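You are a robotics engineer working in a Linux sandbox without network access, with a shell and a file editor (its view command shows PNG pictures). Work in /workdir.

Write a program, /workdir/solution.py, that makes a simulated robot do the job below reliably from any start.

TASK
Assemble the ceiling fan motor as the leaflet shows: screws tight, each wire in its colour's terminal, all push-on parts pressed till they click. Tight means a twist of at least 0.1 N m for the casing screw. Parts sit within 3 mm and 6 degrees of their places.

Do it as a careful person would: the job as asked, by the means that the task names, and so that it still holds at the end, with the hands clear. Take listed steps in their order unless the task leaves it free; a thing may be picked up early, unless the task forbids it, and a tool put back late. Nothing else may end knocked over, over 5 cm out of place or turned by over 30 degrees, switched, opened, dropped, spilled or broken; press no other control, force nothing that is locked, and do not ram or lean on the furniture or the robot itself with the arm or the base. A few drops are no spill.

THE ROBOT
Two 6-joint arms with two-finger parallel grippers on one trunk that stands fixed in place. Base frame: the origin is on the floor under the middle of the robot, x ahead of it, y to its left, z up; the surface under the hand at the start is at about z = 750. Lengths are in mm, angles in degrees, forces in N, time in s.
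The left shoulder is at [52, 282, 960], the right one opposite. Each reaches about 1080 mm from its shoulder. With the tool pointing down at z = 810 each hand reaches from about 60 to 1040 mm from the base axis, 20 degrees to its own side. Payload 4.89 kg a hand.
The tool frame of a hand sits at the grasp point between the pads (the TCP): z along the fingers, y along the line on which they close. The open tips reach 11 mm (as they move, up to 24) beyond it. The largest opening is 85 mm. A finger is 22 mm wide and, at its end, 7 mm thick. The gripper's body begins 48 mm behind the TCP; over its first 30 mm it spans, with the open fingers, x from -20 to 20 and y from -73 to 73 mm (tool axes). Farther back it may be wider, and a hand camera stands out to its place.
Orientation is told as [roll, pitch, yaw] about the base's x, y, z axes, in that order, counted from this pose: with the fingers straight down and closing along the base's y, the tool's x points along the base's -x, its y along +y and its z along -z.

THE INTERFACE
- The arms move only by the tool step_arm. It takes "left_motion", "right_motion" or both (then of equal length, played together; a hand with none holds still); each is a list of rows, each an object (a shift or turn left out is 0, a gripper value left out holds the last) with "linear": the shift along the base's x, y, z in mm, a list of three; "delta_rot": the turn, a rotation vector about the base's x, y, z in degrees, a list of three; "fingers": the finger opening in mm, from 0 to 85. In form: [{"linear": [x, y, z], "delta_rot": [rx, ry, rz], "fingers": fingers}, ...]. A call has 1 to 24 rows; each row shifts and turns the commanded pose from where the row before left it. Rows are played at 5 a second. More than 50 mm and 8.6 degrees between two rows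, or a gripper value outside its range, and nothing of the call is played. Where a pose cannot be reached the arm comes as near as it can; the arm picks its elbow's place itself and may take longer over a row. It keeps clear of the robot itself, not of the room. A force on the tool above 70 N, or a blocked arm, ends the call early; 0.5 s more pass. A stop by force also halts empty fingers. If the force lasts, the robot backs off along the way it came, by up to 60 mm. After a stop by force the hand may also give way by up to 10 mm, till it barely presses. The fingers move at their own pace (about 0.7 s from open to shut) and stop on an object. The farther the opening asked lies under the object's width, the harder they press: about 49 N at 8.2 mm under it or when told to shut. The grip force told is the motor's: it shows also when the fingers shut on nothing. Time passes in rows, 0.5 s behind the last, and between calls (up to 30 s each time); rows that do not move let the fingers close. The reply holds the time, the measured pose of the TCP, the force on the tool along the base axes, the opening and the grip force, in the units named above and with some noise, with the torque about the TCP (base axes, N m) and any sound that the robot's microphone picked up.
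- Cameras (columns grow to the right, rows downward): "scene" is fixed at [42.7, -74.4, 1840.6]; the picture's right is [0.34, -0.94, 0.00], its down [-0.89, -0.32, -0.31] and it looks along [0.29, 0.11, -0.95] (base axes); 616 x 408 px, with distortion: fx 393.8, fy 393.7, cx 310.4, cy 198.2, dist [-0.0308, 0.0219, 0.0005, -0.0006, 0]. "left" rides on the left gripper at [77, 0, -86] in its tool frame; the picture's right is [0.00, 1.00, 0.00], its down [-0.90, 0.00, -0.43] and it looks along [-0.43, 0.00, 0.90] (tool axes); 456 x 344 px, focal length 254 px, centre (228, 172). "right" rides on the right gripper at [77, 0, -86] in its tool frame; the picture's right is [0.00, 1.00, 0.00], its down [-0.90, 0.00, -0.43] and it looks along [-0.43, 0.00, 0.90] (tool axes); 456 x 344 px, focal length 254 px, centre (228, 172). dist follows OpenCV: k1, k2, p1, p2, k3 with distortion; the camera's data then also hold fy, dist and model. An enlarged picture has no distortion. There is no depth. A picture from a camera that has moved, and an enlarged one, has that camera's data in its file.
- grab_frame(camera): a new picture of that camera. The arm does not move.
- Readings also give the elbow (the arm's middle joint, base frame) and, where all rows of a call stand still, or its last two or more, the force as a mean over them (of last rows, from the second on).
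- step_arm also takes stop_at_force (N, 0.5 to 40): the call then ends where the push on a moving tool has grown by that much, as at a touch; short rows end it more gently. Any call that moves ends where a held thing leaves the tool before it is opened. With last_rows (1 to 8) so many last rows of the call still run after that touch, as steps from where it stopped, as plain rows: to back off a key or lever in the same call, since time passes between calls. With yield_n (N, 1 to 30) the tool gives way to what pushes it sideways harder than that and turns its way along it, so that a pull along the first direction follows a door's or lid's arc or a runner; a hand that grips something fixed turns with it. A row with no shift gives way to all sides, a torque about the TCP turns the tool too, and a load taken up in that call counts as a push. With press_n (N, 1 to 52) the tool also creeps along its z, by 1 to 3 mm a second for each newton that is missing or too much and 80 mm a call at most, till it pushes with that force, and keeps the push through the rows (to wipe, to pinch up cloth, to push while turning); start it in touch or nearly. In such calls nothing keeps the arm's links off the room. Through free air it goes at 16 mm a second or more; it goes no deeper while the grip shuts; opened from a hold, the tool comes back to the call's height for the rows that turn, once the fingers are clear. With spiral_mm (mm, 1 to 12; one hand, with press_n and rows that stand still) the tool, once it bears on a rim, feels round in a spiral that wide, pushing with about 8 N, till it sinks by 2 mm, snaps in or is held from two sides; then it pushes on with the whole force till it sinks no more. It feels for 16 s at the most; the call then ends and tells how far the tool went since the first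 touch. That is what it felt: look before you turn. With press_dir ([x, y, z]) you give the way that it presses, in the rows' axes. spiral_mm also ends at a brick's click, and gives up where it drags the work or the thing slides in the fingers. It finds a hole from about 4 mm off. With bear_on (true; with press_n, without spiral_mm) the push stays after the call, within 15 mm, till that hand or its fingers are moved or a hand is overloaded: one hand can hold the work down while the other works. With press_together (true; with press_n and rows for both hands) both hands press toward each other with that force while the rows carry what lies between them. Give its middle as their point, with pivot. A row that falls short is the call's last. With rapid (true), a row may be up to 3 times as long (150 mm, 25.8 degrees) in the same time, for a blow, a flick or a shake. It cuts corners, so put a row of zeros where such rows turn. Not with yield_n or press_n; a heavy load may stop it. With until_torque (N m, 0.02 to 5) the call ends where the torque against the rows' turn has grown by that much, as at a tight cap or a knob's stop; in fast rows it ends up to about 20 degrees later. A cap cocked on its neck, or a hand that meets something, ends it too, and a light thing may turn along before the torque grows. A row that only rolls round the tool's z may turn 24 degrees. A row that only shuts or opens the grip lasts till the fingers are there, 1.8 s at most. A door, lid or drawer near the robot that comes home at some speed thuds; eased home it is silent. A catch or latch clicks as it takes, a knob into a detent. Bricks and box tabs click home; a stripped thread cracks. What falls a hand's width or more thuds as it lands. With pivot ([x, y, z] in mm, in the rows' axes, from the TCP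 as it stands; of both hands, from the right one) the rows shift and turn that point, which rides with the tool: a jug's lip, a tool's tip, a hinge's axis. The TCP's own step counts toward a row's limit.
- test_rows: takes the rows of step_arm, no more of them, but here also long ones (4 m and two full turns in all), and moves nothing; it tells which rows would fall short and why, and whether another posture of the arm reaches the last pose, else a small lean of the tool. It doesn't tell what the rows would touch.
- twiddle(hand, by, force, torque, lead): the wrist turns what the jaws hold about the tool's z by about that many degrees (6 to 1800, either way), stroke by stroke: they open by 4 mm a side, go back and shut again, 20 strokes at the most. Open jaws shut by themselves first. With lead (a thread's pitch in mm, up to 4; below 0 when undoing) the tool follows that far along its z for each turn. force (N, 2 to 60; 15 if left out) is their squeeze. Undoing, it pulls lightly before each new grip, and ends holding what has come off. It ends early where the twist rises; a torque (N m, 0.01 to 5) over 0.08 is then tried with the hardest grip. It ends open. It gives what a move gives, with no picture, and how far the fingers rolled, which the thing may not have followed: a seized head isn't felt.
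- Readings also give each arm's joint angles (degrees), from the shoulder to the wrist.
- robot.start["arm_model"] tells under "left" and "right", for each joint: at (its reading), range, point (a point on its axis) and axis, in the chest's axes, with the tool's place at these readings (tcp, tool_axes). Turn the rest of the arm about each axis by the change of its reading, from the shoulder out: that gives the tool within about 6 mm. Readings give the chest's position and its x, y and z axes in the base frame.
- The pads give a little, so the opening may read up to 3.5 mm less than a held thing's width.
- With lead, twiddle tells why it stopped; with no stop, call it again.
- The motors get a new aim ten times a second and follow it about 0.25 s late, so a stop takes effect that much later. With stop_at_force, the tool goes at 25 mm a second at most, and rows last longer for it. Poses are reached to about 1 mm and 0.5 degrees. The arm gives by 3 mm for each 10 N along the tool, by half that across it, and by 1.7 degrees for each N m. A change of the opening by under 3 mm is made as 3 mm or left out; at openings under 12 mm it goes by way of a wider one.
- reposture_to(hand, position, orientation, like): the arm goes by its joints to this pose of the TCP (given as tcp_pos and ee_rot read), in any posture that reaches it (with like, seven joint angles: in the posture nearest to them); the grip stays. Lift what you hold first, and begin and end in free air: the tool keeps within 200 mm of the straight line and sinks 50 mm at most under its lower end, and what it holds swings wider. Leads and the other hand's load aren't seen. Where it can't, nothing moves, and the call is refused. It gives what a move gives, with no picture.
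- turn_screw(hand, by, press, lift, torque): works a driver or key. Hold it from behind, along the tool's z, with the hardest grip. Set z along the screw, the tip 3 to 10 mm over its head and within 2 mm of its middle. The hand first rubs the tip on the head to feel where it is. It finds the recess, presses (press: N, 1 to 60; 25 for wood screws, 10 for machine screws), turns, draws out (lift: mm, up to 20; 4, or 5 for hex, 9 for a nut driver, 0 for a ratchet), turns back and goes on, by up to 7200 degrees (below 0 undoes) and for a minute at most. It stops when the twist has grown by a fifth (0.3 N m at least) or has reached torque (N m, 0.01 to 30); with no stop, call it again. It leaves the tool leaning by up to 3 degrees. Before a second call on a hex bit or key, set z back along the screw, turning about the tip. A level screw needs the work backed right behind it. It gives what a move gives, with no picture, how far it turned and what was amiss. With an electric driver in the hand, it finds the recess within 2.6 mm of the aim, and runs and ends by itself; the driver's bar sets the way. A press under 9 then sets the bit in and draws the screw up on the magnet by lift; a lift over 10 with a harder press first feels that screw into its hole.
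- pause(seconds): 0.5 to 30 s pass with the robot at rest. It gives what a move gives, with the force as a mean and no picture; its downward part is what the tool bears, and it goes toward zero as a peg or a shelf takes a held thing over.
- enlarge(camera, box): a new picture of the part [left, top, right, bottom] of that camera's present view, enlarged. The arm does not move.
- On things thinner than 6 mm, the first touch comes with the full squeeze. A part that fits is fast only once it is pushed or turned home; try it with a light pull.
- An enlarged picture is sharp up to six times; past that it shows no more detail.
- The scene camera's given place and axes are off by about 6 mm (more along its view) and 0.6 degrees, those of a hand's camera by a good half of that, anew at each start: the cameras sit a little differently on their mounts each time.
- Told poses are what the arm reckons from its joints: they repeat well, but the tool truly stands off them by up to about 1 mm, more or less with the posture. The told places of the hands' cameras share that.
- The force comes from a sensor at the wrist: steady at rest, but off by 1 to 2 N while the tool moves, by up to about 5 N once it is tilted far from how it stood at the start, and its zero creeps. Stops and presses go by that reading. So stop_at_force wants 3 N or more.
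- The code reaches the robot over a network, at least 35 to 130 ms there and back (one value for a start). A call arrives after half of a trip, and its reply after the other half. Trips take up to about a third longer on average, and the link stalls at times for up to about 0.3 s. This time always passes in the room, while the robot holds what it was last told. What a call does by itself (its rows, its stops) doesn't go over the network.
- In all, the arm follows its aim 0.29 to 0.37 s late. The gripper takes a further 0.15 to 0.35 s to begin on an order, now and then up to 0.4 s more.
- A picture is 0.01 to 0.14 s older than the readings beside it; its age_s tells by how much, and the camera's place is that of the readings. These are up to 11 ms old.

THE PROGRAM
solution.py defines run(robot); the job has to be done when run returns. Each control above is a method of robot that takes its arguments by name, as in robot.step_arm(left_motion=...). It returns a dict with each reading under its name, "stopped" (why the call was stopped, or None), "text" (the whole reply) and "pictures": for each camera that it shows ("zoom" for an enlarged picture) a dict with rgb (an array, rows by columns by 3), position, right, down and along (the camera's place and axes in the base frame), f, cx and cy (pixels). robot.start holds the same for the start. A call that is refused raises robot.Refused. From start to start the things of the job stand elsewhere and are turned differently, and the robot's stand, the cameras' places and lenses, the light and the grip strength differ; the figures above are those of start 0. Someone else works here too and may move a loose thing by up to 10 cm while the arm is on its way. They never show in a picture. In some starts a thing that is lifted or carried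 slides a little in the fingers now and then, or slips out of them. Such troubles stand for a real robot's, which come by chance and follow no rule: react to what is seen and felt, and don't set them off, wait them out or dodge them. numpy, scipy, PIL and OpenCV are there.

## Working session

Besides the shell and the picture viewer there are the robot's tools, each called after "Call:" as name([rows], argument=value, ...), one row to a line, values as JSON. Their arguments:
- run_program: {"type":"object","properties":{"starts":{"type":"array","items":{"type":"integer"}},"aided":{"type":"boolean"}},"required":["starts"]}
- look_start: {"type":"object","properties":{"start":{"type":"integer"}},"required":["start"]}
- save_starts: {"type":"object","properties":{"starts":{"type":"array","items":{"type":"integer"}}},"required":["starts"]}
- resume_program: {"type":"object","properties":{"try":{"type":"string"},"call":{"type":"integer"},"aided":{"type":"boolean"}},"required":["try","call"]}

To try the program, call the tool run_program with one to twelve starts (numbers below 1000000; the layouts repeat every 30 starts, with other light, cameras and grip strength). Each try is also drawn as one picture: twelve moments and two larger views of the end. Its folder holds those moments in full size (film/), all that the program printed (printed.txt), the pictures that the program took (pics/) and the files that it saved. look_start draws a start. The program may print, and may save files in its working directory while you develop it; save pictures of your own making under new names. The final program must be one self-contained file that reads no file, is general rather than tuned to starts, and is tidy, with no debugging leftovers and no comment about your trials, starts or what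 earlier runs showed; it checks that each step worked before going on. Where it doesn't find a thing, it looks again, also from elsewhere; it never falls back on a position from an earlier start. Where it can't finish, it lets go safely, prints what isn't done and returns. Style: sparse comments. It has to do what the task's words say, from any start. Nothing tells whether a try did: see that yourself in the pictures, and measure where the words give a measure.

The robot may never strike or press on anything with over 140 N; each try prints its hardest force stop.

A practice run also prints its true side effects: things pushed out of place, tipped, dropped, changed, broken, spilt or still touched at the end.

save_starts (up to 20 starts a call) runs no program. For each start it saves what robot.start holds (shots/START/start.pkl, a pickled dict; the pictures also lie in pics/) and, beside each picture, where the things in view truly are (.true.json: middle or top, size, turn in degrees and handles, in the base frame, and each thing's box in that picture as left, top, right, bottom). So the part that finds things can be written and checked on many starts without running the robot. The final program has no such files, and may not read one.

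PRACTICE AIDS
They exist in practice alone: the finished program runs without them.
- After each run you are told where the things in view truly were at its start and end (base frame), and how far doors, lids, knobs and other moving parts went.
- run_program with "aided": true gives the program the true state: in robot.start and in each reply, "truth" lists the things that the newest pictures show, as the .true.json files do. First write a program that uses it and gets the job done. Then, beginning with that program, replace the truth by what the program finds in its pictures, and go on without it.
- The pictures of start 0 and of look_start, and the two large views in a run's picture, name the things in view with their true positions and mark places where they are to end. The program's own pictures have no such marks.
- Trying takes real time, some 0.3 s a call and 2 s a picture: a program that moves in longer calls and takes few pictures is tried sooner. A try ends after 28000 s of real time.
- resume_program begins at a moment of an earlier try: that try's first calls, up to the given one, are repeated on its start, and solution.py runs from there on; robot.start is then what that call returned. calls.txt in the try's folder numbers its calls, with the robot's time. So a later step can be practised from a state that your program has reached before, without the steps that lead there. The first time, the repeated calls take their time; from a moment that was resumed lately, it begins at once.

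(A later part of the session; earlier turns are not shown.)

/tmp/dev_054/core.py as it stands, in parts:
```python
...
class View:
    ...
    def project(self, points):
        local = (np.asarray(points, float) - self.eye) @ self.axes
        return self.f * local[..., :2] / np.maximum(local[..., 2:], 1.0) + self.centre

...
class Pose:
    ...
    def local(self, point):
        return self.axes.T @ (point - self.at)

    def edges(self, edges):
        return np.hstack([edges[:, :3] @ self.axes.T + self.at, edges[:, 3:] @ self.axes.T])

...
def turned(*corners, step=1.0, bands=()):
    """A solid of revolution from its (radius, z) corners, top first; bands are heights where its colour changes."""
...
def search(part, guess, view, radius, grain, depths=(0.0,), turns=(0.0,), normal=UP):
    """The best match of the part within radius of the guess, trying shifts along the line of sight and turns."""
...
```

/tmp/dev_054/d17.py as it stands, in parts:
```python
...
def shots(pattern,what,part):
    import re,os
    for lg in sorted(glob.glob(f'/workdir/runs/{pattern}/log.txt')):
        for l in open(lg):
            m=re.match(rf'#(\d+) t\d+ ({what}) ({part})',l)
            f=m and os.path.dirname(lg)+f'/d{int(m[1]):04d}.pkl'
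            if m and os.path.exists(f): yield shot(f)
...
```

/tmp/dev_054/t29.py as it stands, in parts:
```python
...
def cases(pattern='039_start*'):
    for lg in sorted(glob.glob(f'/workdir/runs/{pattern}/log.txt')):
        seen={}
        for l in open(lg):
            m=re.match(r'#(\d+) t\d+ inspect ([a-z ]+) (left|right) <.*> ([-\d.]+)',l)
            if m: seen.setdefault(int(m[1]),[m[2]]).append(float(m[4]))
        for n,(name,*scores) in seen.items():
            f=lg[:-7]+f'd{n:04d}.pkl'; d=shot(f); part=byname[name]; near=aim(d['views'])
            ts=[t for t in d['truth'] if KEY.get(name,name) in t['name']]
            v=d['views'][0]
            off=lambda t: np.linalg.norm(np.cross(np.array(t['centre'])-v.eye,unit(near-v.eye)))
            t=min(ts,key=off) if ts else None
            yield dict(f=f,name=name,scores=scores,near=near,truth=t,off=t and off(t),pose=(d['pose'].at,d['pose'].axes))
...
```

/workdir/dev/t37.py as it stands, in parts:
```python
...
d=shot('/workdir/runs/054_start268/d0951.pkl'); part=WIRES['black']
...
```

```bash
cd /workdir && cat dev/core.py
```

```text
import re
from dataclasses import dataclass, replace
from typing import Callable

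import cv2
import numpy as np
from scipy.optimize import least_squares
from scipy.spatial.transform import Rotation

UP = np.array([0.0, 0.0, 1.0])
DOWNWARD = np.diag([-1.0, 1.0, -1.0])

# Bounds on the logarithms of red over green, blue over green, and brightness against the picture's.
COLOURS = {
    "red": ((0.35, 9), (-0.35, 9), (-9, 9)),
    "blue": ((-9, 0), (0.24, 9), (-9, 9)),
    "brass": ((-0.2, 0.4), (-9, -0.12), (-9, 9)),
    "copper": ((0.3, 9), (-9, -0.25), (-9, 9)),
    "grey": ((-0.15, 0.13), (-0.18, 0.2), (-1.0, 9)),
    "black": ((-0.25, 0.25), (-0.3, 0.25), (-9, -0.4)),
}


def vec(*values):
    return np.array(values, float)


def unit(v):
    return np.asarray(v, float) / np.linalg.norm(v)


def turn(rotvec):
    return Rotation.from_rotvec(np.radians(rotvec)).as_matrix()


def turn_y(deg):
    return turn([0, deg, 0])


def turn_z(deg):
    return turn([0, 0, deg])


def rotvec(matrix):
    return np.degrees(Rotation.from_matrix(matrix).as_rotvec())


def turn_onto(a, b):
    """The smallest rotation that takes direction a to direction b."""
    axis = np.cross(unit(a), unit(b))
    size = np.linalg.norm(axis)
    return turn(axis / max(size, 1e-9) * np.degrees(np.arctan2(size, unit(a) @ unit(b))))


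def wrap(deg, period=360.0):
    return (deg + period / 2) % period - period / 2


def bearing(v):
    return float(np.degrees(np.arctan2(v[1], v[0])))


def heading(deg):
    return vec(np.cos(np.radians(deg)), np.sin(np.radians(deg)), 0)


def flat(v):
    return float(np.hypot(v[0], v[1]))


class View:
    """A picture with its camera; mount is the camera's correction (shift, turn) in its own axes."""

    def __init__(self, picture, mount=np.zeros(6), offset=np.zeros(3)):
        self.rgb = np.asarray(picture["rgb"], np.float32)[..., :3]
        self.told = (np.array(picture["position"], float) + offset,
                     np.array([picture["right"], picture["down"], picture["along"]], float).T)
        self.f = float(picture["f"])
        self.centre = vec(picture["cx"], picture["cy"]) - 0.5
        self.size = vec(self.rgb.shape[1], self.rgb.shape[0])
        self.log = np.log(cv2.GaussianBlur(self.rgb, (0, 0), 0.8) + 12)
        self.eye = self.told[0] + self.told[1] @ mount[:3]
        self.axes = self.told[1] @ turn(mount[3:])
        self.cache = {}

    def rebase(self, frame):
        self.eye, self.axes = frame.local(self.eye), frame.axes.T @ self.axes
        return self

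    def blurred(self, sigma):
        sigma = round(2 * sigma) / 2
        if sigma not in self.cache:
            self.cache[sigma] = cv2.GaussianBlur(self.log, (0, 0), sigma) if sigma > 0.9 else self.log
        return self.cache[sigma]

    def mask(self, colour):
        if colour not in self.cache:
            red, green, blue = np.moveaxis(self.log, 2, 0)
            tones = np.dstack([red - green, blue - green, green - np.percentile(green, 65)])
            low, high = np.array(COLOURS[colour]).T
            self.cache[colour] = np.all((tones > low) & (tones < high), axis=2).astype(np.float32)
        return self.cache[colour]

    def project(self, points):
        local = (np.asarray(points, float) - self.eye) @ self.axes
        return self.f * local[..., :2] / np.maximum(local[..., 2:], 1.0) + self.centre

    def ray(self, pixel):
        return unit(self.axes @ np.append((np.asarray(pixel) - self.centre) / self.f, 1))

    def on_level(self, pixel, z):
        ray = self.ray(pixel)
        return self.eye + ray * (z - self.eye[2]) / ray[2]

    def scale(self, point):
        return self.f / np.linalg.norm(point - self.eye)

    def inside(self, pixels, margin=2):
        return np.all((pixels >= margin) & (pixels <= self.size - 1 - margin), axis=-1)

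    def sample(self, image, pixels):
        grid = np.asarray(pixels, np.float32)
        grid = grid[None] if grid.ndim == 2 else grid
        out = cv2.remap(image, grid[..., 0], grid[..., 1], cv2.INTER_LINEAR, borderMode=cv2.BORDER_REPLICATE)
        return out[0] if np.ndim(pixels) == 2 else out


class Pose:
    def __init__(self, at, axes=np.eye(3)):
        self.at, self.axes = np.array(at, float), np.array(axes, float)

    @property
    def axis(self):
        return self.axes[:, 2]

    @property
    def tilt(self):
        return float(np.degrees(np.arccos(np.clip(self.axes[2, 2], -1, 1))))

    @property
    def yaw(self):
        return bearing((turn_onto(self.axis, UP) @ self.axes)[:, 0])

    def point(self, *local):
        return self.at + self.axes @ vec(*local)

    def local(self, point):
        return self.axes.T @ (point - self.at)

    def edges(self, edges):
        return np.hstack([edges[:, :3] @ self.axes.T + self.at, edges[:, 3:] @ self.axes.T])

    def shifted(self, shift):
        return Pose(self.at + shift, self.axes)

    def nudged(self, change):
        return Pose(self.at + change[:3], turn(change[3:]) @ self.axes)

    def inverse(self):
        return Pose(-self.axes.T @ self.at, self.axes.T)

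    def __matmul__(self, other):
        return Pose(self.point(*other.at), self.axes @ other.axes)


# A shape maps the eye's place to the edges seen from there: rows of point and tangent, in the part's axes.

def rim(radius, z=0.0, count=60, arc=(0, 360), at=(0, 0)):
    a = np.radians(arc[0] + (np.arange(count) + 0.5) * (arc[1] - arc[0]) / count)
    c, s, zero = np.cos(a), np.sin(a), np.zeros(count)
    return np.stack([at[0] + radius * c, at[1] + radius * s, z + zero, -s, c, zero], 1)


def line(a, b, count=12):
    a, b = np.asarray(a, float), np.asarray(b, float)
    t = (np.arange(count)[:, None] + 0.5) / count
    return np.hstack([a + t * (b - a), np.tile(unit(b - a), (count, 1))])


def turned(*corners, step=1.0, bands=()):
    """A solid of revolution from its (radius, z) corners, top first; bands are heights where its colour changes."""
    r, z = np.array([(0, corners[0][1]), *corners, (0, corners[-1][1])], float).T
    dr, dz = np.diff(r), np.diff(z)
    sharp = np.abs(wrap(np.degrees(np.diff(np.arctan2(dz, dr))))) > 40
    circles = [rim(radius, height, int(np.ceil(6.3 * radius / step))) for radius, height in corners]
    strides = np.geomspace(0.4, 1.5 * (z[0] - z[-1]), 16)[:, None, None]

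    def facing(points, i, eye):
        sight = eye - points
        outward = (sight[:, :2] * points[:, :2]).sum(1) / np.linalg.norm(points[:, :2], axis=1)
        return dr[i] * sight[:, 2] - dz[i] * outward > 0

    def shape(eye):
        edges = []
        for i, circle in enumerate(circles):
            above, below = facing(circle[:, :3], i, eye), facing(circle[:, :3], i + 1, eye)
            edges.append(circle[above | below if sharp[i] or z[i + 1] in bands else above ^ below])
        for i in np.flatnonzero(dz):
            cosine = (r[i] + dr[i] / dz[i] * (eye[2] - z[i])) / max(flat(eye), 1e-6)
            for side in (-1, 1) if abs(cosine) < 1 else ():
                spoke = heading(bearing(eye) + side * np.degrees(np.arccos(cosine)))
                ends = [r[k] * spoke + z[k] * UP for k in (i, i + 1)]
                edges.append(line(*ends, int(np.ceil(-dz[i] / step * flat(eye) / np.linalg.norm(eye)))))
        edges = np.vstack(edges)
        sight = eye - edges[:, :3]
        along = edges[:, :3] + strides * sight / np.linalg.norm(sight, axis=1, keepdims=True)
        buried = np.linalg.norm(along[..., :2], axis=2) < np.interp(-along[..., 2], -z, r, 0, 0) - 0.15
        return edges[~buried.any(0)]

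    return shape


def frame(low, high, z):
    corners = [(low[0], low[1], z), (high[0], low[1], z), (high[0], high[1], z), (low[0], high[1], z)]
    return np.vstack([line(a, b, int(flat(np.subtract(b, a)))) for a, b in zip(corners, corners[1:] + corners[:1])])


def fixed(*pieces):
    edges = np.vstack(pieces)
    return lambda eye: edges


def rims(*circles):
    return fixed(*[rim(radius, z) for radius, z in circles])


def joined(*shapes):
    return lambda eye: np.vstack([shape(eye) for shape in shapes])


def thrice(*pieces):
    return fixed(*[Pose(np.zeros(3), turn_z(angle)).edges(np.vstack(pieces)) for angle in (0, 120, 240)])


def trace(view, edges):
    pixels = view.project(edges[:, :3])
    along = view.project(edges[:, :3] + 0.05 * edges[:, 3:]) - pixels
    along /= np.linalg.norm(along, axis=1, keepdims=True) + 1e-12
    return pixels, np.stack([along[:, 1], -along[:, 0]], 1)


def nearest_edges(view, edges, reach):
    """For each model point, the picture's edge within reach (pixels) across it, and how clear it is."""
    pixels, normals = trace(view, edges)
    offsets = np.arange(-np.ceil(reach) - 1.5, np.ceil(reach) + 1.6, 0.5)
    strip = view.sample(view.log, pixels[:, None] + offsets[None, :, None] * normals[:, None])
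    slope = np.linalg.norm(strip[:, 2:] - strip[:, :-2], axis=2)
    offsets = offsets[1:-1]
    peak = (slope[:, 1:-1] >= slope[:, :-2]) & (slope[:, 1:-1] >= slope[:, 2:])
    merit = peak * np.sqrt(slope[:, 1:-1]) * np.exp(-(offsets[1:-1] / reach) ** 2)
    rows, best = np.arange(len(pixels)), merit.argmax(1) + 1
    before, at, after = slope[rows, best - 1], slope[rows, best], slope[rows, best + 1]
    shift = np.clip(0.25 * (after - before) / np.maximum(2 * at - before - after, 1e-6), -0.5, 0.5)
    weight = at ** 2 / (at ** 2 + 0.03 ** 2) * (merit.max(1) > 0) * view.inside(pixels)
    return pixels + (offsets[best] + shift)[:, None] * normals, normals, weight


def fit_pose(shape, guess, views, spread, reaches, start=np.zeros(6)):
    """Moves the shape onto the views' edges; spread is the trust in the guess (mm, degrees, base axes).
    Returns the pose and, for the worst view, the share of the shape's edges that were met."""
    change, spread = np.array(start), np.asarray(spread, float)
    for reach in reaches:
        pose = guess.nudged(change)
        seen = []
        for view in views:
            edges, scale = shape(pose.local(view.eye)), view.scale(pose.at)
            window = max(2.0, reach * scale)
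            seen.append((view, edges, scale, window, *nearest_edges(view, pose.edges(edges), window)))

        def misses(trial):
            moved = guess.nudged(trial)
            return [((view.project(edges[:, :3] @ moved.axes.T + moved.at) - at) * normal).sum(1) / (0.3 * window)
                    for view, edges, _, window, at, normal, _ in seen]

        clarity = np.concatenate([entry[-1] for entry in seen])
        for _ in range(4):
            miss = np.concatenate(misses(change))
            slopes = np.stack([(np.concatenate(misses(change + 0.01 * e)) - miss) / 0.01 for e in np.eye(6)], 1)
            weighted = slopes.T * (0.25 * clarity / (1 + miss ** 2))
            change -= np.linalg.solve(weighted @ slopes + np.diag(spread ** -2), weighted @ miss + change / spread ** 2)
    shares = [np.mean(weight * (np.abs(miss) * 0.3 * window < max(0.9, 0.3 * scale)))
              for miss, (_, _, scale, window, _, _, weight) in zip(misses(change), seen)]
    return guess.nudged(change), float(min(shares))


def edge_field(log, faint=0.04, pool=0.0):
    """The edges' doubled direction as two pictures, about 1 long where an edge is clear."""
    gx, gy = [cv2.Sobel(log, cv2.CV_32F, dx, 1 - dx, scale=0.125) for dx in (1, 0)]
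    xx, yy, xy = [cv2.GaussianBlur(w.sum(2), (0, 0), pool) if pool else w.sum(2) for w in (gx * gx, gy * gy, gx * gy)]
    return [wave / (xx + yy + np.float32(faint ** 2)) for wave in (xx - yy, 2 * xy)]


def rate_changes(shape, guess, view, changes, blur):
    """For each change of the pose, how well the shape then runs with the view's edges, and its pixels."""
    edges = guess.edges(shape(guess.local(view.eye)))
    edges = edges[np.linspace(0, len(edges) - 1, 120).astype(int)]
    angle = 2 * np.arctan2(*trace(view, edges)[1].T[::-1])
    turns = Rotation.from_rotvec(changes[:, 3:], degrees=True).as_matrix()
    pixels = view.project((edges[:, :3] - guess.at) @ turns.transpose(0, 2, 1) + guess.at + changes[:, None, :3])
    cosine, sine = [view.sample(wave, pixels) for wave in edge_field(view.blurred(blur * view.scale(guess.at)))]
    return (cosine * np.cos(angle) + sine * np.sin(angle)).mean(1), pixels


def home_in(shape, pose, views, grain):
    """Brings a rough pose near the views' edges by ever finer scatters of changes."""
    draws = np.random.default_rng(0)
    for size, blur in ((1, 2), (0.5, 1.4), (0.25, 1), (0.12, 0.6)):
        changes = draws.standard_t(4, (3000, 6)) * size * vec(2 * grain, 2 * grain, 4, 7, 7, 3)
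        pose = pose.nudged(changes[sum(rate_changes(shape, pose, view, changes, blur * grain)[0] for view in views).argmax()])
    return pose


def likely_changes(shape, guess, view, spread, blur):
    """The few changes of the pose, out of many scattered by spread, that suit the view's edges best."""
    draws = np.random.default_rng(0).standard_t(4, (12000, 6))
    changes = draws * spread
    score, pixels = rate_changes(shape, guess, view, changes, blur)
    best = []
    for i in np.argsort(0.01 * np.log1p(draws ** 2).sum(1) - score)[:600]:
        if all(np.abs(pixels[i] - pixels[k]).mean() > 0.6 * blur * view.scale(guess.at) for k in best):
            best.append(i)
    return changes[best[:12]]


class Sheet:
    """A view redrawn on the xy plane of a pose, half (mm) to each side, for matching a part by edge direction."""

    def __init__(self, view, part, plane, half, grain):
        self.view, self.part, self.plane, self.grain = view, part, plane, grain
        self.middle = int(np.ceil((half + 1.2 * part.extent) / grain))
        pixels, scale = self.grid(1), view.scale(plane.at)
        valid = view.inside(pixels, 3)
        self.field = [wave * valid for wave in edge_field(view.sample(view.blurred(0.5 * grain * scale), pixels))]
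        self.coloured = view.sample(view.mask(part.colour), pixels) * valid if part.colour else None
        self.distance = grain * np.hypot(*(np.indices(valid.shape) - self.middle))
        self.ripples = None
        if part.texture and scale > 4:
            detail = view.sample(view.log - view.blurred(0.3 * scale), self.grid(3))
            self.ripples = [wave[::3, ::3] * valid for wave in edge_field(detail, 0.008, 1.5 / grain)]

    def grid(self, fine):
        x, y = np.meshgrid(*[np.arange(-self.middle * fine, self.middle * fine + 1) * self.grain / fine] * 2)
        return self.view.project(self.plane.at + np.dstack([x, y]) @ self.plane.axes[:, :2].T)

    def spot(self, row, column):
        return self.plane.point((column - self.middle) * self.grain, (row - self.middle) * self.grain, 0)

    def cast(self, points):
        eye, local = self.plane.local(self.view.eye), (points - self.plane.at) @ self.plane.axes
        return (eye[:2] + (local[:, :2] - eye[:2]) * eye[2] / (eye[2] - local[:, 2:])) / self.grain

    @staticmethod
    def gather(image, cells, weights):
        size = int(np.abs(cells).max()) + 2
        stencil = np.zeros((2 * size + 1, 2 * size + 1), np.float32)
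        low, part = np.floor(cells).astype(int) + size, cells - np.floor(cells)
        for dx, dy in ((0, 0), (0, 1), (1, 0), (1, 1)):
            share = np.abs(1 - dx - part[:, 0]) * np.abs(1 - dy - part[:, 1]) / len(cells)
            np.add.at(stencil, (low[:, 1] + dy, low[:, 0] + dx), share * weights)
        return cv2.filter2D(image, -1, stencil, borderType=cv2.BORDER_CONSTANT)

    def agreement(self, field, edges):
        cells = self.cast(edges[:, :3])
        along = self.cast(edges[:, :3] + 0.05 * edges[:, 3:]) - cells
        angle = 2 * np.arctan2(along[:, 1], along[:, 0])
        return -self.gather(field[0], cells, np.cos(angle)) - self.gather(field[1], cells, np.sin(angle))

    def match(self, pose):
        """For each cell, how well the part fits when the pose is shifted from the plane's origin to that cell."""
        eye = pose.local(self.view.eye)
        score = self.agreement(self.field, pose.edges(self.part.shape(eye)))
        if self.ripples:
            share = 0.4 * np.clip(2 * flat(eye) / np.linalg.norm(eye) - 0.8, 0, 1)
            score += share * self.agreement(self.ripples, pose.edges(self.part.texture(eye)))
        if self.coloured is not None:
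            cover = self.gather(self.coloured, self.cast(pose.edges(self.part.flesh)[:, :3]), 1.0)
            score *= np.clip(0.2 + 1.3 * cover, 0, 1)
        return score

    def best(self, pose, radius, bonus=0.0):
        score = np.where(self.distance <= radius, self.match(pose) + bonus, -1)
        return Pose(self.spot(*np.unravel_index(score.argmax(), score.shape)), pose.axes), float(score.max())


def search(part, guess, view, radius, grain, depths=(0.0,), turns=(0.0,), normal=UP):
    """The best match of the part within radius of the guess, trying shifts along the line of sight and turns."""
    sight = unit(guess.at - view.eye)
    hits = []
    for depth in depths:
        plane = Pose(guess.at + depth * sight, turn_onto(UP, normal))
        sheet = Sheet(view, part, plane, radius, grain)
        hits += [sheet.best(Pose(plane.at, turn(angle * normal) @ guess.axes), radius) for angle in turns]
    return max(hits, key=lambda hit: hit[1])
```

```bash
cd /workdir && grep -B1 -H "wider" runs/05[45]_start*/log.txt | cut -c1-260 | sed 's#runs/##; s#/log.txt##' ; cat dev/t29.py; cat dev/t38.py; cat dev/sub.py
```

```text
054_start219-#794 t2065 in hand screwdriver <1.0,0.1,82.9 t179.3 b-177 y101.4> <2.8,0.5,83.7 t178.4 b-170 y114.7> 0.52
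054_start219:#794 t2065 wider <5.3,0.4,89.8 t179.1 b-149 y157.2> 0.71
--
054_start234-#523 t1135 in hand screwdriver <15.1,-0.2,19.2 t95.6 b180 y-3.3> <15.9,0.2,19.8 t94.9 b180 y-3.0> 0.50
054_start234:#523 t1135 wider <16.0,-0.1,20.1 t96.4 b-180 y-2.1> 0.65
--
054_start268-   truth black wire tail [513,-220,873] z[857,889] tilt 71 yaw -18
054_start268:#951 t2273 wider <-22.1,-5.5,26.9 t86.0 b-180 y-11.8> 0.78
--
054_start268-   truth black wire tail [508,-221,877] z[859,896] tilt 66 yaw -23
054_start268:#971 t2319 wider <-17.8,-7.0,33.2 t81.5 b-180 y-11.9> 0.79
--
055_start231-   truth red screwdriver [603,-292,902] z[822,981] tilt 41 yaw -90
055_start231:#919 t2136 wider <1.4,-0.2,88.4 t178.5 b-161 y125.7> 0.73
--
055_start240-#748 t1921 in hand screwdriver <0.1,0.2,79.3 t179.8 b-127 y-160.2> <3.1,-0.3,81.2 t178.5 b177 y88.3> 0.49
055_start240:#748 t1921 wider <-1.0,-0.3,93.0 t179.6 b-15 y62.8> 0.73
--
055_start253-   truth black wire tail [529,79,991] z[957,1024] tilt 2 yaw -91
055_start253:#939 t2069 wider <-3.2,2.5,14.4 t173.0 b9 y18.9> 0.66
--
055_start268-#892 t2163 in hand screwdriver <0.9,0.1,84.4 t179.4 b-176 y99.4> <3.1,-0.2,86.2 t178.8 b-180 y92.4> 0.48
055_start268:#892 t2163 wider <-0.6,-0.4,96.4 t178.7 b3 y98.6> 0.67
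exec(open('/workdir/dev/d17.py').read())
import time,os
byname={p.name:p for p in PARTS}
KEY={'red bearing': 'red-sealed', 'blue bearing': 'blue-sealed', 'upper casing': 'upper', 'screw': 'casing screw', 'rubber cap': 'shaft cap'}
def aim(v):
    c=[unit(x.on_level(np.array(x.rgb.shape[1::-1])/2,700)-x.eye) for x in v]
    N=[np.eye(3)-np.outer(a,a) for a in c]; return np.linalg.solve(sum(N),sum(a@x.eye for a,x in zip(N,v)))
def cases(pattern='039_start*'):
    for lg in sorted(glob.glob(f'/workdir/runs/{pattern}/log.txt')):
        seen={}
        for l in open(lg):
            m=re.match(r'#(\d+) t\d+ inspect ([a-z ]+) (left|right) <.*> ([-\d.]+)',l)
            if m: seen.setdefault(int(m[1]),[m[2]]).append(float(m[4]))
        for n,(name,*scores) in seen.items():
            f=lg[:-7]+f'd{n:04d}.pkl'; d=shot(f); part=byname[name]; near=aim(d['views'])
            ts=[t for t in d['truth'] if KEY.get(name,name) in t['name']]
            v=d['views'][0]
            off=lambda t: np.linalg.norm(np.cross(np.array(t['centre'])-v.eye,unit(near-v.eye)))
            t=min(ts,key=off) if ts else None
            yield dict(f=f,name=name,scores=scores,near=near,truth=t,off=t and off(t),pose=(d['pose'].at,d['pose'].axes))
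if __name__=='__main__':
    C=list(cases()); pickle.dump(C,open('/tmp/cases.pkl','wb'))
    for c in C:
        part=byname[c['name']]; t=c['truth']; p=Pose(*c['pose']); mid=Thing(part,p).middle
        there=t and c['off']<20+.25*part.extent
        acc=c['scores'][-1]>part.sure+.04*(len(c['scores'])>1)
        err=t and np.linalg.norm(mid-t['centre'])
        if there and (not acc or len(c['scores'])>1 or err>4+7*(part is HOLDER) or abs(p.tilt-t['tilt'])>8) or (acc and not there):
            print(c['f'][23:-4],c['name'],c['scores'],'ACC' if acc else 'rej','off',t and round(c['off']),'err',t and round(err),round(p.tilt),t and (t['centre'],t['tilt']))
    print(len(C))
__name__='x'
exec(open('/workdir/dev/t29.py').read())
ims=[]
for p in ('055_*','054_*'):
    for d in shots(p,'in hand','black wire'):
        v=d['views'][0]; im=np.clip(255*(v.rgb/255)**0.5,0,255).astype(np.uint8)
        if '253' in d['file']: ims.insert(0,draw(v,WIRES['black'].shape,d['pose'],im.copy())); ims.insert(0,im)
        else: ims.append(im)
sheet(ims[:6],3,1.1)
def sub(f, *pairs):
    s=open(f'/workdir/dev/{f}.py').read()
    for a,b in zip(pairs[::2],pairs[1::2]):
        assert s.count(a)==1,(f,a,s.count(a))
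        s=s.replace(a,b)
    open(f'/workdir/dev/{f}.py','w').write(s)
def anysub(*pairs):
    for a,b in zip(pairs[::2],pairs[1::2]):
        fs=[f for f in ('core','parts','arm','setup','bench','work','job','main') if a in open(f'/workdir/dev/{f}.py').read()]
        assert len(fs)==1,(a,fs)
        sub(fs[0],a,b)
```

```bash
cd /workdir && grep -H "in hand .* wire" runs/05[45]_start*/log.txt | sed 's#runs/##; s#/log.txt##' | cut -c1-220 | grep black; echo; grep -n "black wire" runs/055_start253/log.txt | cut -c1-200
```

```text
054_start219:#1106 t2670 in hand black wire <-0.2,0.3,15.6 t179.7 b-69 y-138.3> <-0.2,0.4,16.0 t178.8 b-15 y-29.9> 0.92
054_start230:#1097 t2394 in hand black wire <0.2,0.3,13.0 t179.7 b-42 y-84.7> <0.2,0.0,13.2 t179.2 b-13 y-25.8> 0.89
054_start232:#861 t1940 in hand black wire <-0.1,-0.7,13.1 t179.8 b168 y-23.8> <0.0,-0.4,13.4 t179.4 b28 y56.3> 0.84
054_start233:#1002 t2231 in hand black wire <0.1,0.5,13.0 t179.9 b-74 y-148.3> <-0.2,0.2,13.4 t178.6 b-5 y-9.8> 0.57
054_start234:#972 t2440 in hand black wire <0.3,0.4,12.9 t179.9 b-42 y-84.3> <0.2,0.2,13.3 t179.1 b2 y4.4> 0.79
054_start235:#1100 t2332 in hand black wire <0.1,-0.5,13.4 t179.4 b35 y69.5> <-0.1,-0.2,13.8 t178.5 b14 y27.7> 0.71
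054_start236:#863 t2036 in hand black wire <0.4,-0.4,12.6 t179.8 b104 y-152.5> <0.3,0.1,13.2 t178.9 b4 y7.8> 0.92
054_start237:#880 t2084 in hand black wire <0.7,-0.0,13.4 t179.8 b-166 y28.1> <0.4,-0.5,13.8 t179.2 b-11 y-22.8> 0.96
054_start238:#1037 t2355 in hand black wire <0.2,-0.0,12.7 t179.6 b-63 y-125.0> <0.2,-0.4,13.3 t178.9 b-15 y-29.3> 0.97
054_start268:#951 t2273 in hand black wire <-23.6,0.0,21.7 t92.0 b180 y-11.9> <-23.5,-0.7,21.9 t91.9 b180 y-11.9> 0.27
054_start268:#971 t2319 in hand black wire <-22.1,-5.5,26.9 t86.0 b-180 y-11.8> <-22.1,-6.6,26.8 t86.0 b-180 y-11.9> 0.48
055_start231:#1196 t2656 in hand black wire <0.4,0.1,12.7 t179.6 b-62 y-123.8> <0.4,-0.5,13.2 t179.0 b-12 y-25.1> 0.89
055_start239:#896 t2028 in hand black wire <0.1,-0.0,12.9 t179.7 b135 y-89.8> <-0.0,0.0,13.0 t179.5 b12 y23.5> 0.94
055_start240:#986 t2319 in hand black wire <-0.0,0.4,13.2 t179.4 b83 y165.3> <-0.2,-0.2,13.8 t178.8 b29 y58.4> 0.91
055_start241:#1172 t2484 in hand black wire <-0.1,0.4,13.2 t179.9 b-57 y-114.8> <-0.5,0.2,13.1 t178.9 b-3 y-6.1> 0.75
055_start243:#885 t1998 in hand black wire <-0.3,0.4,13.2 t179.5 b-15 y-28.7> <-0.3,0.1,13.9 t179.3 b-16 y-31.0> 0.90
055_start245:#929 t2075 in hand black wire <-23.8,0.1,22.8 t89.9 b180 y-0.3> <-24.0,0.6,22.7 t89.3 b180 y-0.3> 0.94
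055_start245:#941 t2101 in hand black wire <-0.2,1.1,14.3 t179.6 b-169 y111.7> <-0.4,-0.2,14.8 t179.2 b-17 y56.9> 0.62
055_start246:#869 t1930 in hand black wire <0.3,0.4,14.0 t179.7 b128 y-103.8> <-0.0,0.2,14.0 t179.4 b21 y41.9> 0.92
055_start250:#882 t1925 in hand black wire <-0.0,-0.1,13.9 t179.3 b17 y33.1> <-0.0,-0.3,14.6 t178.5 b10 y19.2> 0.66
055_start253:#939 t2069 in hand black wire <-0.0,-0.6,15.4 t179.5 b-14 y-28.5> <-0.4,0.4,14.9 t179.2 b9 y19.0> 0.49
055_start255:#999 t2219 in hand black wire <0.3,-0.4,12.9 t179.6 b16 y32.1> <-0.1,-0.2,13.0 t178.7 b9 y18.3> 0.79
055_start257:#958 t2078 in hand black wire <0.4,0.2,12.9 t179.9 b165 y-30.6> <0.5,-0.0,13.5 t179.0 b2 y3.4> 0.90
055_start268:#1124 t2568 in hand black wire <0.2,-0.3,13.6 t179.8 b45 y90.1> <0.1,-0.2,14.0 t178.8 b3 y6.3> 0.91

43:#62 t64 spot black wire (([-36.0,-330.0] 0.60) ([14.0,89.0] 0.52))
1013:#914 t2033 STEP 21 black wire
1022:#926 t2046 inspect black wire right <479.6,-219.6,792.8 t0.3 b-176 y-0.0> 0.77
1023:   truth black wire tail [479,-220,798] z[765,832] tilt 0 yaw -90
1024:#927 t2046 pick black wire right <479.5,-219.6,806.8 t180.0 b0 y180.0> 7.30 21.30 7.22
1035:#939 t2069 in hand black wire <-0.0,-0.6,15.4 t179.5 b-14 y-28.5> <-0.4,0.4,14.9 t179.2 b9 y19.0> 0.49
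1036:   truth black wire tail [529,79,991] z[957,1024] tilt 2 yaw -91
```

```bash
cd /workdir && cat dev/d17.py | head -60; python3 dev/t38.py; sed -n 1030,1060p runs/055_start253/log.txt | cut -c1-220
```

```text
# survey views of a run: loads pics + state
import pickle,glob,cv2,sys,json
exec(open('/workdir/dev/util.py').read())
for f in ('core','parts','arm','setup','bench'): exec(open(f'/workdir/dev/{f}.py').read())
def runpics(run,s):
    d=f'/workdir/runs/{run:03d}_start{s}'; out=[]
    for f in sorted(glob.glob(d+'/pics/*.png'),key=lambda f:int(f.split('/')[-1].split('_')[0])):
        if f.split('/')[-1].startswith('000'): continue
        p=json.load(open(f[:-4]+'.json')); p['file']=f; out.append(p)
    return out
exec(open('/workdir/dev/dbg.py').read().replace("open('log.txt', 'w', buffering=1)","None"))
class Fitter: pass
def state(run,s,i=0):
    f=sorted(glob.glob(f'/workdir/runs/{run:03d}_start{s}/state*.txt'))[i]
    SEEN.clear(); return unplain(eval(open(f).read())[1],None)
def survey(run,s):
    j=state(run,s); P=runpics(run,s); views=[]
    for i,p in enumerate(P[:40]):
        if round(p['f'])==254 and i>0 and round(P[i+1]['f'])>400 and len(views)<12:
            arm=j.left if 'left' in p['file'] else j.right
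            for q in P[i:i+3]:
                q['rgb']=np.array(Image.open(q['file']).convert('RGB')); views.append(View(q,arm.mount,arm.offset))
    return j,views
def shot(f):
    d=pickle.load(open(f,'rb')); vs=[]
    for q in d['views']:
        rgb=cv2.imdecode(q['rgb'],1)
        v=View(dict(rgb=rgb,position=q['eye'],right=q['axes'][:,0],down=q['axes'][:,1],along=q['axes'][:,2],f=q['f'],cx=q['centre'][0]+.5,cy=q['centre'][1]+.5)); vs.append(v)
    d['views']=vs; d['pose']=d['pose'] and Pose(*d['pose']); d['file']=f
    return d
def shots(pattern,what,part):
    import re,os
    for lg in sorted(glob.glob(f'/workdir/runs/{pattern}/log.txt')):
        for l in open(lg):
            m=re.match(rf'#(\d+) t\d+ ({what}) ({part})',l)
            f=m and os.path.dirname(lg)+f'/d{int(m[1]):04d}.pkl'
            if m and os.path.exists(f): yield shot(f)
def draw(view,shape,pose,im=None):
    im=np.clip(view.rgb,0,255).astype(np.uint8).copy() if im is None else im
    for u,w in view.project(pose.edges(shape(pose.local(view.eye)))[:,:3]):
        x,y=int(round(u)),int(round(w))
        if 0<=x<im.shape[1]-1 and 0<=y<im.shape[0]-1: im[y:y+2,x:x+2]=(0,255,0)
    return im
def sheet(ims,cols=4,sc=1.0):
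    w,h=int(457*sc),int(345*sc); M=Image.new('RGB',(w*cols,h*((len(ims)+cols-1)//cols)))
    for k,i in enumerate(ims): M.paste(Image.fromarray(i).resize((w,h),Image.LANCZOS),((k%cols)*w,(k//cols)*h))
    M.save('/workdir/m.png')
  933 R5 stop_at_force=4 p[478.7,-219.1,808.2] r[-0.1,0.2,0.2] F[-0.2,-0.6,-0.3] op21.1 g0 
  934 R1  f=0 p[478.7,-219.1,808.2] r[-0.1,0.2,-0.3] F[-0.5,-0.1,-0.9] op7.8 g50 
  935 R1  p[478.7,-219.2,808.2] r[-0.1,0.2,-0.3] F[-0.6,-0.4,-0.7] op7.8 g51 
  936 R5  p[478.4,-219.1,833.8] r[-0.1,0.2,-0.3] F[0.0,0.5,-0.7] op7.8 g51 
  938 R15  p[528.6,79.3,1000.2] r[-0.4,0.3,-0.7] F[-0.6,-0.2,-0.1] op7.8 g50 
#939 t2069 in hand black wire <-0.0,-0.6,15.4 t179.5 b-14 y-28.5> <-0.4,0.4,14.9 t179.2 b9 y19.0> 0.49
   truth black wire tail [529,79,991] z[957,1024] tilt 2 yaw -91
#939 t2069 wider <-3.2,2.5,14.4 t173.0 b9 y18.9> 0.66
  940 R2  p[527.7,75.3,1001.4] r[1.4,7.0,-0.7] F[0.1,-1.1,0.8] op7.8 g51 
  941 R2  p[527.7,76.6,999.5] r[1.0,6.6,-0.7] F[-0.3,0.4,-0.2] op7.8 g51 
  942 R24 stop_at_force=8 p[527.8,76.2,951.5] r[1.0,6.6,-0.7] F[0.6,-0.2,0.5] op7.8 g50 
  943 R24 stop_at_force=8 p[528.2,75.4,907.2] r[1.0,6.6,-0.7] F[0.0,-1.3,6.6] op7.8 g51 
  944 R8 stop_at_force=8 p[528.5,75.2,906.8] r[1.0,6.5,-0.7] F[0.6,0.1,1.6] op7.8 g50 TOUCH
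#944 t2084 insert 11.34 [528.5,75.8,895.4]
  945 R3 press_n=12 spiral_mm=4 p[532.4,69.8,895.2] r[1.0,7.2,-0.6] F[0.1,-0.2,2.6] op7.8 g52 the right tool went since the first touch: [3.7, -5.7, -11.4] stopped in row 3 (right hand): it sank and bears again, or is he
  946 R4 press_n=2 p[532.3,69.7,895.2] r[1.0,7.2,-0.7] F[0.4,0.1,0.5] op7.8 g51 
#946 t2096 spiral -0.28
  947 R4 press_n=15 p[532.9,69.8,894.2] r[1.1,6.9,-0.7] F[1.0,-1.4,13.9] op7.8 g51 
  948 R4 press_n=28 p[533.1,69.8,893.5] r[1.2,6.6,-0.7] F[2.3,-2.7,26.4] op7.8 g51 
  949 R4 press_n=38 p[533.5,69.6,892.7] r[1.4,6.4,-0.7] F[3.2,-4.9,36.4] op7.8 g51 
  950 R4 press_n=44 p[533.5,69.9,886.6] r[1.5,6.5,-0.7] F[3.3,-4.8,37.0] op7.8 g50 
  951 R4 press_n=50 p[533.3,70.2,885.2] r[1.8,6.1,-0.7] F[4.3,-6.6,49.5] op7.8 g50 
  952 R4 press_n=2 p[532.2,70.1,887.2] r[1.2,6.9,-0.7] F[2.6,-0.3,5.9] op7.8 g50 
#952 t2105 let go -8.26 0
  953 R1  f=16 p[532.6,70.0,888.1] r[1.2,6.9,-0.7] F[0.2,-0.9,3.0] op15.9 g0 
#953 t2107 STEP 22 rubber cap
  955 R2  p[531.0,70.0,957.1] r[0.9,7.2,-0.7] F[-0.1,-0.2,-0.4] op15.9 g0 
  956 R7  f=85 p[582.7,109.7,970.4] r[0.3,0.3,-0.2] F[-0.4,-0.6,-0.3] op85.1 g0 
  958 R6  f=85 p[517.7,109.3,955.1] r[0.0,-0.1,0.3] F[0.1,0.1,-1.0] op85.1 g0 
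#959 t2112 measure shaft <515.9,109.6,888.9 t0.0 b-0 y-0.9> <515.2,110.2,889.6 t1.3 b70 y-0.9> 0.73
   truth wound stator [515,110,829] z[768,889] tilt 0 yaw -69
```

View /workdir/m.png

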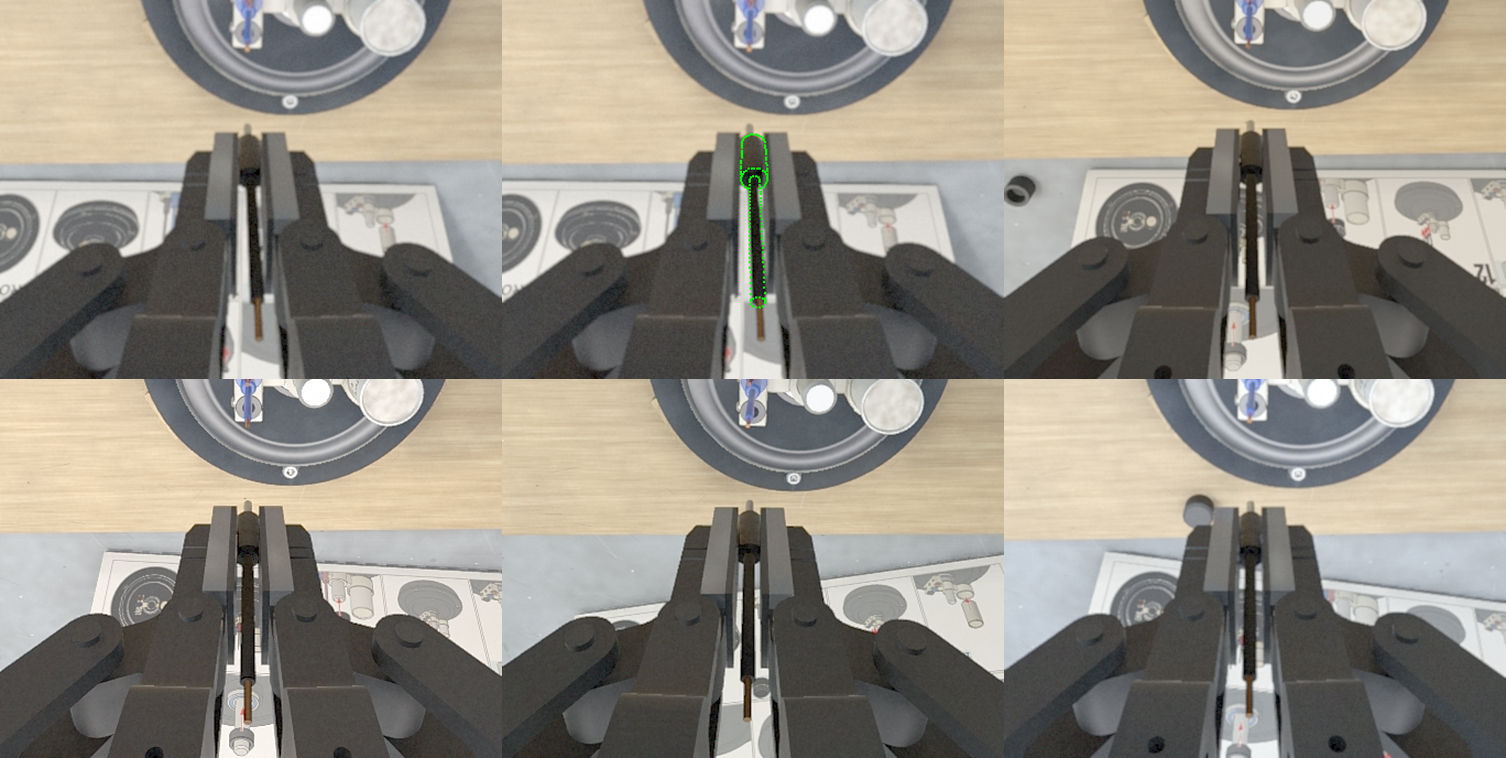

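```bash
cd /workdir && grep -h "spiral_mm" runs/0[45]*_start*/log.txt | grep -o "first touch: \[[^]]*\]" | python3 -c "
import sys,re,numpy as np
a=np.array([[float(x) for x in re.findall(r'-?[\d.]+',l)] for l in sys.stdin]); d=np.hypot(a[:,0],a[:,1]); i=np.argsort(-d); print(len(a)); print(np.c_[d,a[:,2]][i[:25]].round(1).tolist())"
python3 - <<'E'
import glob,re
for lg in sorted(glob.glob('/workdir/runs/0[345]*_start*/log.txt')):
    step=None
    for l in open(lg):
        m=re.search(r'STEP \d+ (.*)',l)
        if m: step=m[1]
        m=re.search(r'first touch: \[([^]]*)\]',l)
        if m and 'spiral' in l:
            v=[float(x) for x in m[1].split(',')]
            if (v[0]**2+v[1]**2)**.5>2.8 or (step and 'wire' in step): print(lg[14:-8],step,v,l[:6])
E
cat dev/t37.py; cat dev/dbg.py | head -80
```

```text
16
[[6.8, -11.4], [2.3, -0.1], [2.0, 0.2], [1.8, 0.0], [1.5, 0.0], [1.3, -0.1], [0.8, -7.9], [0.7, -33.8], [0.6, -33.9], [0.5, -33.9], [0.4, -6.4], [0.4, -6.9], [0.3, -9.9], [0.2, -33.7], [0.2, -8.0], [0.0, -9.5]]
032_start15 rotor [4.9, 1.7, -2.6]   136 
032_start16 screw [-4.7, 4.6, -2.0]   377 
032_start16 screw [1.6, -4.7, -0.4]   380 
032_start16 screw [0.8, 5.4, -1.7]   444 
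036_start45 rotor [0.9, 3.9, -5.3]   170 
036_start45 rotor [-1.1, 3.9, 0.0]   173 
036_start45 rotor [0.1, 4.2, -5.0]   191 
036_start45 screw [3.8, -1.5, -11.5]   657 
036_start45 screw [-2.4, 2.6, -7.1]   688 
036_start45 screw [-0.3, -2.8, -0.2]   731 
038_start121 stop collar [-2.8, -1.6, -0.2]   900 
038_start137 red wire [-2.6, 0.0, -0.7]   879 
038_start137 blue wire [-3.1, -1.2, -0.9]   910 
038_start137 blue wire [-0.2, -3.1, -1.2]   927 
038_start137 blue wire [-2.2, 0.6, -0.7]   943 
038_start137 blue wire [-2.8, 2.5, -0.5]   998 
038_start137 blue wire [-2.0, 0.5, -0.6]   1015
038_start137 blue wire [1.1, -0.6, -0.6]   1032
038_start137 blue wire [-2.4, 0.3, -0.6]   1086
038_start137 blue wire [1.8, -2.6, -0.5]   1103
038_start137 blue wire [1.7, -2.5, -0.9]   1120
039_start150 black wire [-1.8, 5.0, -10.9]   1346
039_start152 stator [2.5, -8.0, -20.3]   354 
039_start152 upper casing [-2.3, 8.2, -12.8]   540 
039_start152 blue bearing [-4.5, 3.8, -1.3]   664 
039_start152 blue bearing [0.4, 9.1, -1.1]   725 
039_start152 blue bearing [-5.0, 8.1, -1.1]   728 
039_start152 blue bearing [1.8, 9.5, -1.1]   764 
039_start152 stop collar [-10.1, 3.4, -4.9]   1589
039_start152 terminal holder [-4.5, 0.5, -21.8]   1644
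039_start154 blue wire [-0.2, 0.5, -0.8]   1467
039_start161 stator [-0.5, -3.2, -2.1]   365 
039_start161 stator [0.4, -10.1, -22.4]   385 
039_start161 upper casing [0.3, 3.7, -6.7]   550 
039_start161 upper casing [-3.9, 2.7, -1.1]   553 
039_start169 stator [-2.2, -5.4, -14.0]   409 
039_start169 stator [-1.0, -6.2, -4.3]   412 
039_start169 stator [0.8, -8.0, -1.6]   430 
039_start169 stator [-1.6, -10.1, -8.3]   447 
039_start169 stator [-4.0, -9.0, -3.9]   450 
039_start169 stator [-3.7, 1.4, -1.2]   489 
039_start169 stator [-3.4, -2.7, -0.8]   508 
039_start169 stator [-0.7, 5.2, -38.2]   525 
055_start253 black wire [3.7, -5.7, -11.4]   945 
__name__='x'
exec(open('/workdir/dev/t29.py').read())
d=shot('/workdir/runs/054_start268/d0951.pkl'); part=WIRES['black']
th=Thing(part,Pose([-23.6,0,21.7],d['pose'].axes))
for doubt in (1,3,5):
    print(doubt,fmt(gripped_pose(th,d['views'][0],7.2,doubt)))
# lateral corrections seen so far
import collections
D=collections.defaultdict(list)
for lg in glob.glob('/workdir/runs/0[45]*/log.txt')+glob.glob('/workdir/runs/039*/log.txt'):
    for l in open(lg):
        m=re.match(r'#\d+ t\d+ in hand ([a-z ]+) <([-\d.]+),([-\d.]+),([-\d.]+) .*?> <([-\d.]+),([-\d.]+),([-\d.]+) t',l)
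        if m: D[m[1]].append(abs(float(m[6])-float(m[3])))
for k,v in D.items(): print(k,len(v),np.sort(v)[-4:].round(1))


import pickle, time, base64, zlib
LOG = open('log.txt', 'w', buffering=1)
SPY = None
def fmt(x):
    if isinstance(x, Pose): return f"<{x.at[0]:.1f},{x.at[1]:.1f},{x.at[2]:.1f} t{x.tilt:.1f} b{bearing(x.axis):.0f} y{x.yaw:.1f}>"
    if isinstance(x, np.ndarray): return '[' + ','.join(f'{v:.1f}' for v in x.ravel()) + ']'
    if isinstance(x, (float, np.floating)): return f'{x:.2f}'
    if isinstance(x, (list, tuple)): return '(' + ' '.join(fmt(v) for v in x) + ')'
    return str(x)
def note(*a, views=(), part=None, pose=None, trace=False):
    if trace: import traceback; LOG.write(traceback.format_exc())
    LOG.write(f'#{SPY.n} t{SPY.t:.0f} ' + ' '.join(fmt(x) for x in a) + '\n')
    pose = pose or next((x for x in a[::-1] if isinstance(x, Pose)), None)
    ims = []
    for v in views:
        im = np.clip(v.rgb, 0, 255).astype(np.uint8).copy()
        if part is not None and pose is not None:
            for u, w in v.project(pose.edges(part.shape(pose.local(v.eye)))[:, :3]):
                x, y = int(round(u)), int(round(w))
                if 0 <= x < im.shape[1] - 1 and 0 <= y < im.shape[0] - 1: im[y:y + 2, x:x + 2] = (0, 255, 0)
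        cv2.putText(im, f'{SPY.n} {a[0]}', (3, 14), 0, 0.5, (255, 255, 0), 1)
        ims.append(im)
    for i, im in enumerate(ims): cv2.imwrite(f'v{SPY.n:04d}_{i}.jpg', im[..., ::-1])
    if views:
        pickle.dump(dict(what=a[0], part=part and part.name, pose=pose and (pose.at, pose.axes), truth=SPY.truth, views=[dict(rgb=cv2.imencode('.png', v.rgb.astype(np.uint8))[1], eye=v.eye, axes=v.axes, f=v.f, centre=v.centre) for v in views]), open(f'd{SPY.n:04d}.pkl', 'wb'))
        key = part and {'red bearing': 'red-sealed', 'blue bearing': 'blue-sealed', 'upper casing': 'upper', 'screw': 'casing screw', 'rubber cap': 'shaft cap', 'shaft': 'stator', 'screw hole': 'lower', 'screw head': 'casing screw', 'bit': 'driver', 'casing rim': 'lower', 'bearing seat': 'lower'}.get(part.name, part.name)
        for t in SPY.truth:
            if key and key in t['name']: LOG.write(f"   truth {t['name']} {t['centre']} z{t['foot_top_z']} tilt {t['tilt']} yaw {t['yaw']}\n".replace(', ', ',').replace('.0', ''))
class Spy:
    def __init__(s, robot, n=0):
        global SPY
        SPY = s; s.robot = robot; s.start = robot.start; s.Refused = robot.Refused; s.truth = []; s.n = n; s.t = 0
    def __getattr__(s, name):
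        def f(**k):
            r = getattr(s.robot, name)(**k); s.n += 1; s.t = r.get('t', s.t)
            if r.get('pictures'): s.truth = r.get('truth', [])
            if name == 'test_rows':
                if 'short' in r['text']: LOG.write(f"  {s.n} test {list(k)[0][0]} {r['text'][:150]}\n")
            elif name not in ('enlarge', 'grab_frame'):
                h = k.get('hand') or ('left' if 'left_motion' in k else 'right')
                rows = k.get(h + '_motion', [])
                extra = [l[:150] for l in r['text'].split('\n') if not l.startswith(('head pan', 'left_', 'right_', 'left joints', 'right joints', 'chest', 't:'))]
                opts = " ".join(f"{a}={b}" for a, b in k.items() if "motion" not in a and a not in ("hand", "pivot"))
                fin = ''.join(f" f={q['fingers']:.0f}" for q in rows if 'fingers' in q)
                LOG.write(f"  {s.n} {h[0].upper()}{len(rows) or name} {opts}{fin} p{r[h+'_tcp_pos']} r{r[h+'_ee_rot']} F{r[h+'_force']}{'T' + str(r[h+'_ft_torque']) if name == 'turn_screw' else ''} op{r[h+'_opening']} g{r[h+'_gripper_force']:.0f} ".replace(', ', ',') + ' '.join('TOUCH' if 'changed by as much' in e else e for e in extra) + '\n')
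            return r
        return f
class _P(pickle.Pickler):
    def persistent_id(s, o):
        if isinstance(o, Part): return 'P' + o.name
        if isinstance(o, Link): return 'L'
    def reducer_override(s, o):
        return NotImplemented
def plain(o):
    if isinstance(o, Part): return ('Part', o.name)
    if isinstance(o, Link): return ('Link',)
    if isinstance(o, np.ndarray): return ('arr', o.tolist())
    if isinstance(o, (np.floating, np.integer, np.bool_)): return o.item()
    if isinstance(o, dict): return ('dict', [(plain(k), plain(v)) for k, v in o.items()])
    if isinstance(o, (list, tuple)): return ('list', [plain(v) for v in o])
    if hasattr(o, '__dict__'):
        if id(o) in SEEN: return ('ref', SEEN[id(o)])
        SEEN[id(o)] = len(SEEN)
        return ('obj', type(o).__name__, SEEN[id(o)], plain(vars(o)))
    return o
def unplain(o, link):
    if not isinstance(o, tuple): return o
    if o[0] == 'Part': return next(p for p in PARTS + [SHAFT_TOP, LOWER_CASING, SCREW_HOLE] if p.name == o[1])
    if o[0] == 'Link': return link
    if o[0] == 'arr': return np.array(o[1], float)
    if o[0] == 'dict': return {unplain(k, link): unplain(v, link) for k, v in o[1]}
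    if o[0] == 'list': return [unplain(v, link) for v in o[1]]
    if o[0] == 'ref': return SEEN[o[1]]
    x = SEEN[o[2]] = object.__new__(globals()[o[1]]); x.__dict__.update(unplain(o[3], link)); return x
SEEN = {}
def checkpoint(job, tag):
    SEEN.clear(); open(f'state{SPY.n:04d}.txt', 'w').write(repr((SPY.n, plain(job), SPY.t, tag)))
def restore(robot, state):
```

```bash
cd /workdir && cat > dev/t39.py <<'E'
__name__='x'
exec(open('/workdir/dev/t29.py').read())
ext=turned((0.7,46.5),(0.7,38.7),(1.4, 38.7), (1.4, 0), (2.83, 0), (3.6, -0.6), (3.6, -18),(1.7,-18),(1.7,-27), step=0.8)
ims=[]
for p,w,c in (('055_start245','in hand','black wire'),('055_start239','in hand','red wire'),('055_start245','inspect','black wire')):
    for d in shots(p,w,c):
        v=d['views'][-1]; im=np.clip(255*(v.rgb/255)**0.6,0,255).astype(np.uint8)
        k=3; big=cv2.resize(im,None,fx=k,fy=k,interpolation=cv2.INTER_CUBIC)
        P=v.project(d['pose'].edges(ext(d['pose'].local(v.eye)))[:,:3])
        for u,w_ in (P+.5)*k: cv2.circle(big,(int(u),int(w_)),1,(0,255,0),-1)
        c0=((P.min(0)+P.max(0))/2*k).astype(int); h=int(np.ptp(P,axis=0).max()*k/2+30)
        big=np.pad(big,((h,h),(h,h),(0,0)))[c0[1]:c0[1]+2*h,c0[0]:c0[0]+2*h]
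        ims.append(cv2.resize(big,(700,700),interpolation=cv2.INTER_AREA))
print(len(ims))
Image.fromarray(np.hstack([i[:,200:500] for i in ims[:5]])).save('/workdir/m.png')
E
python3 dev/t39.py
```

```text
5
```

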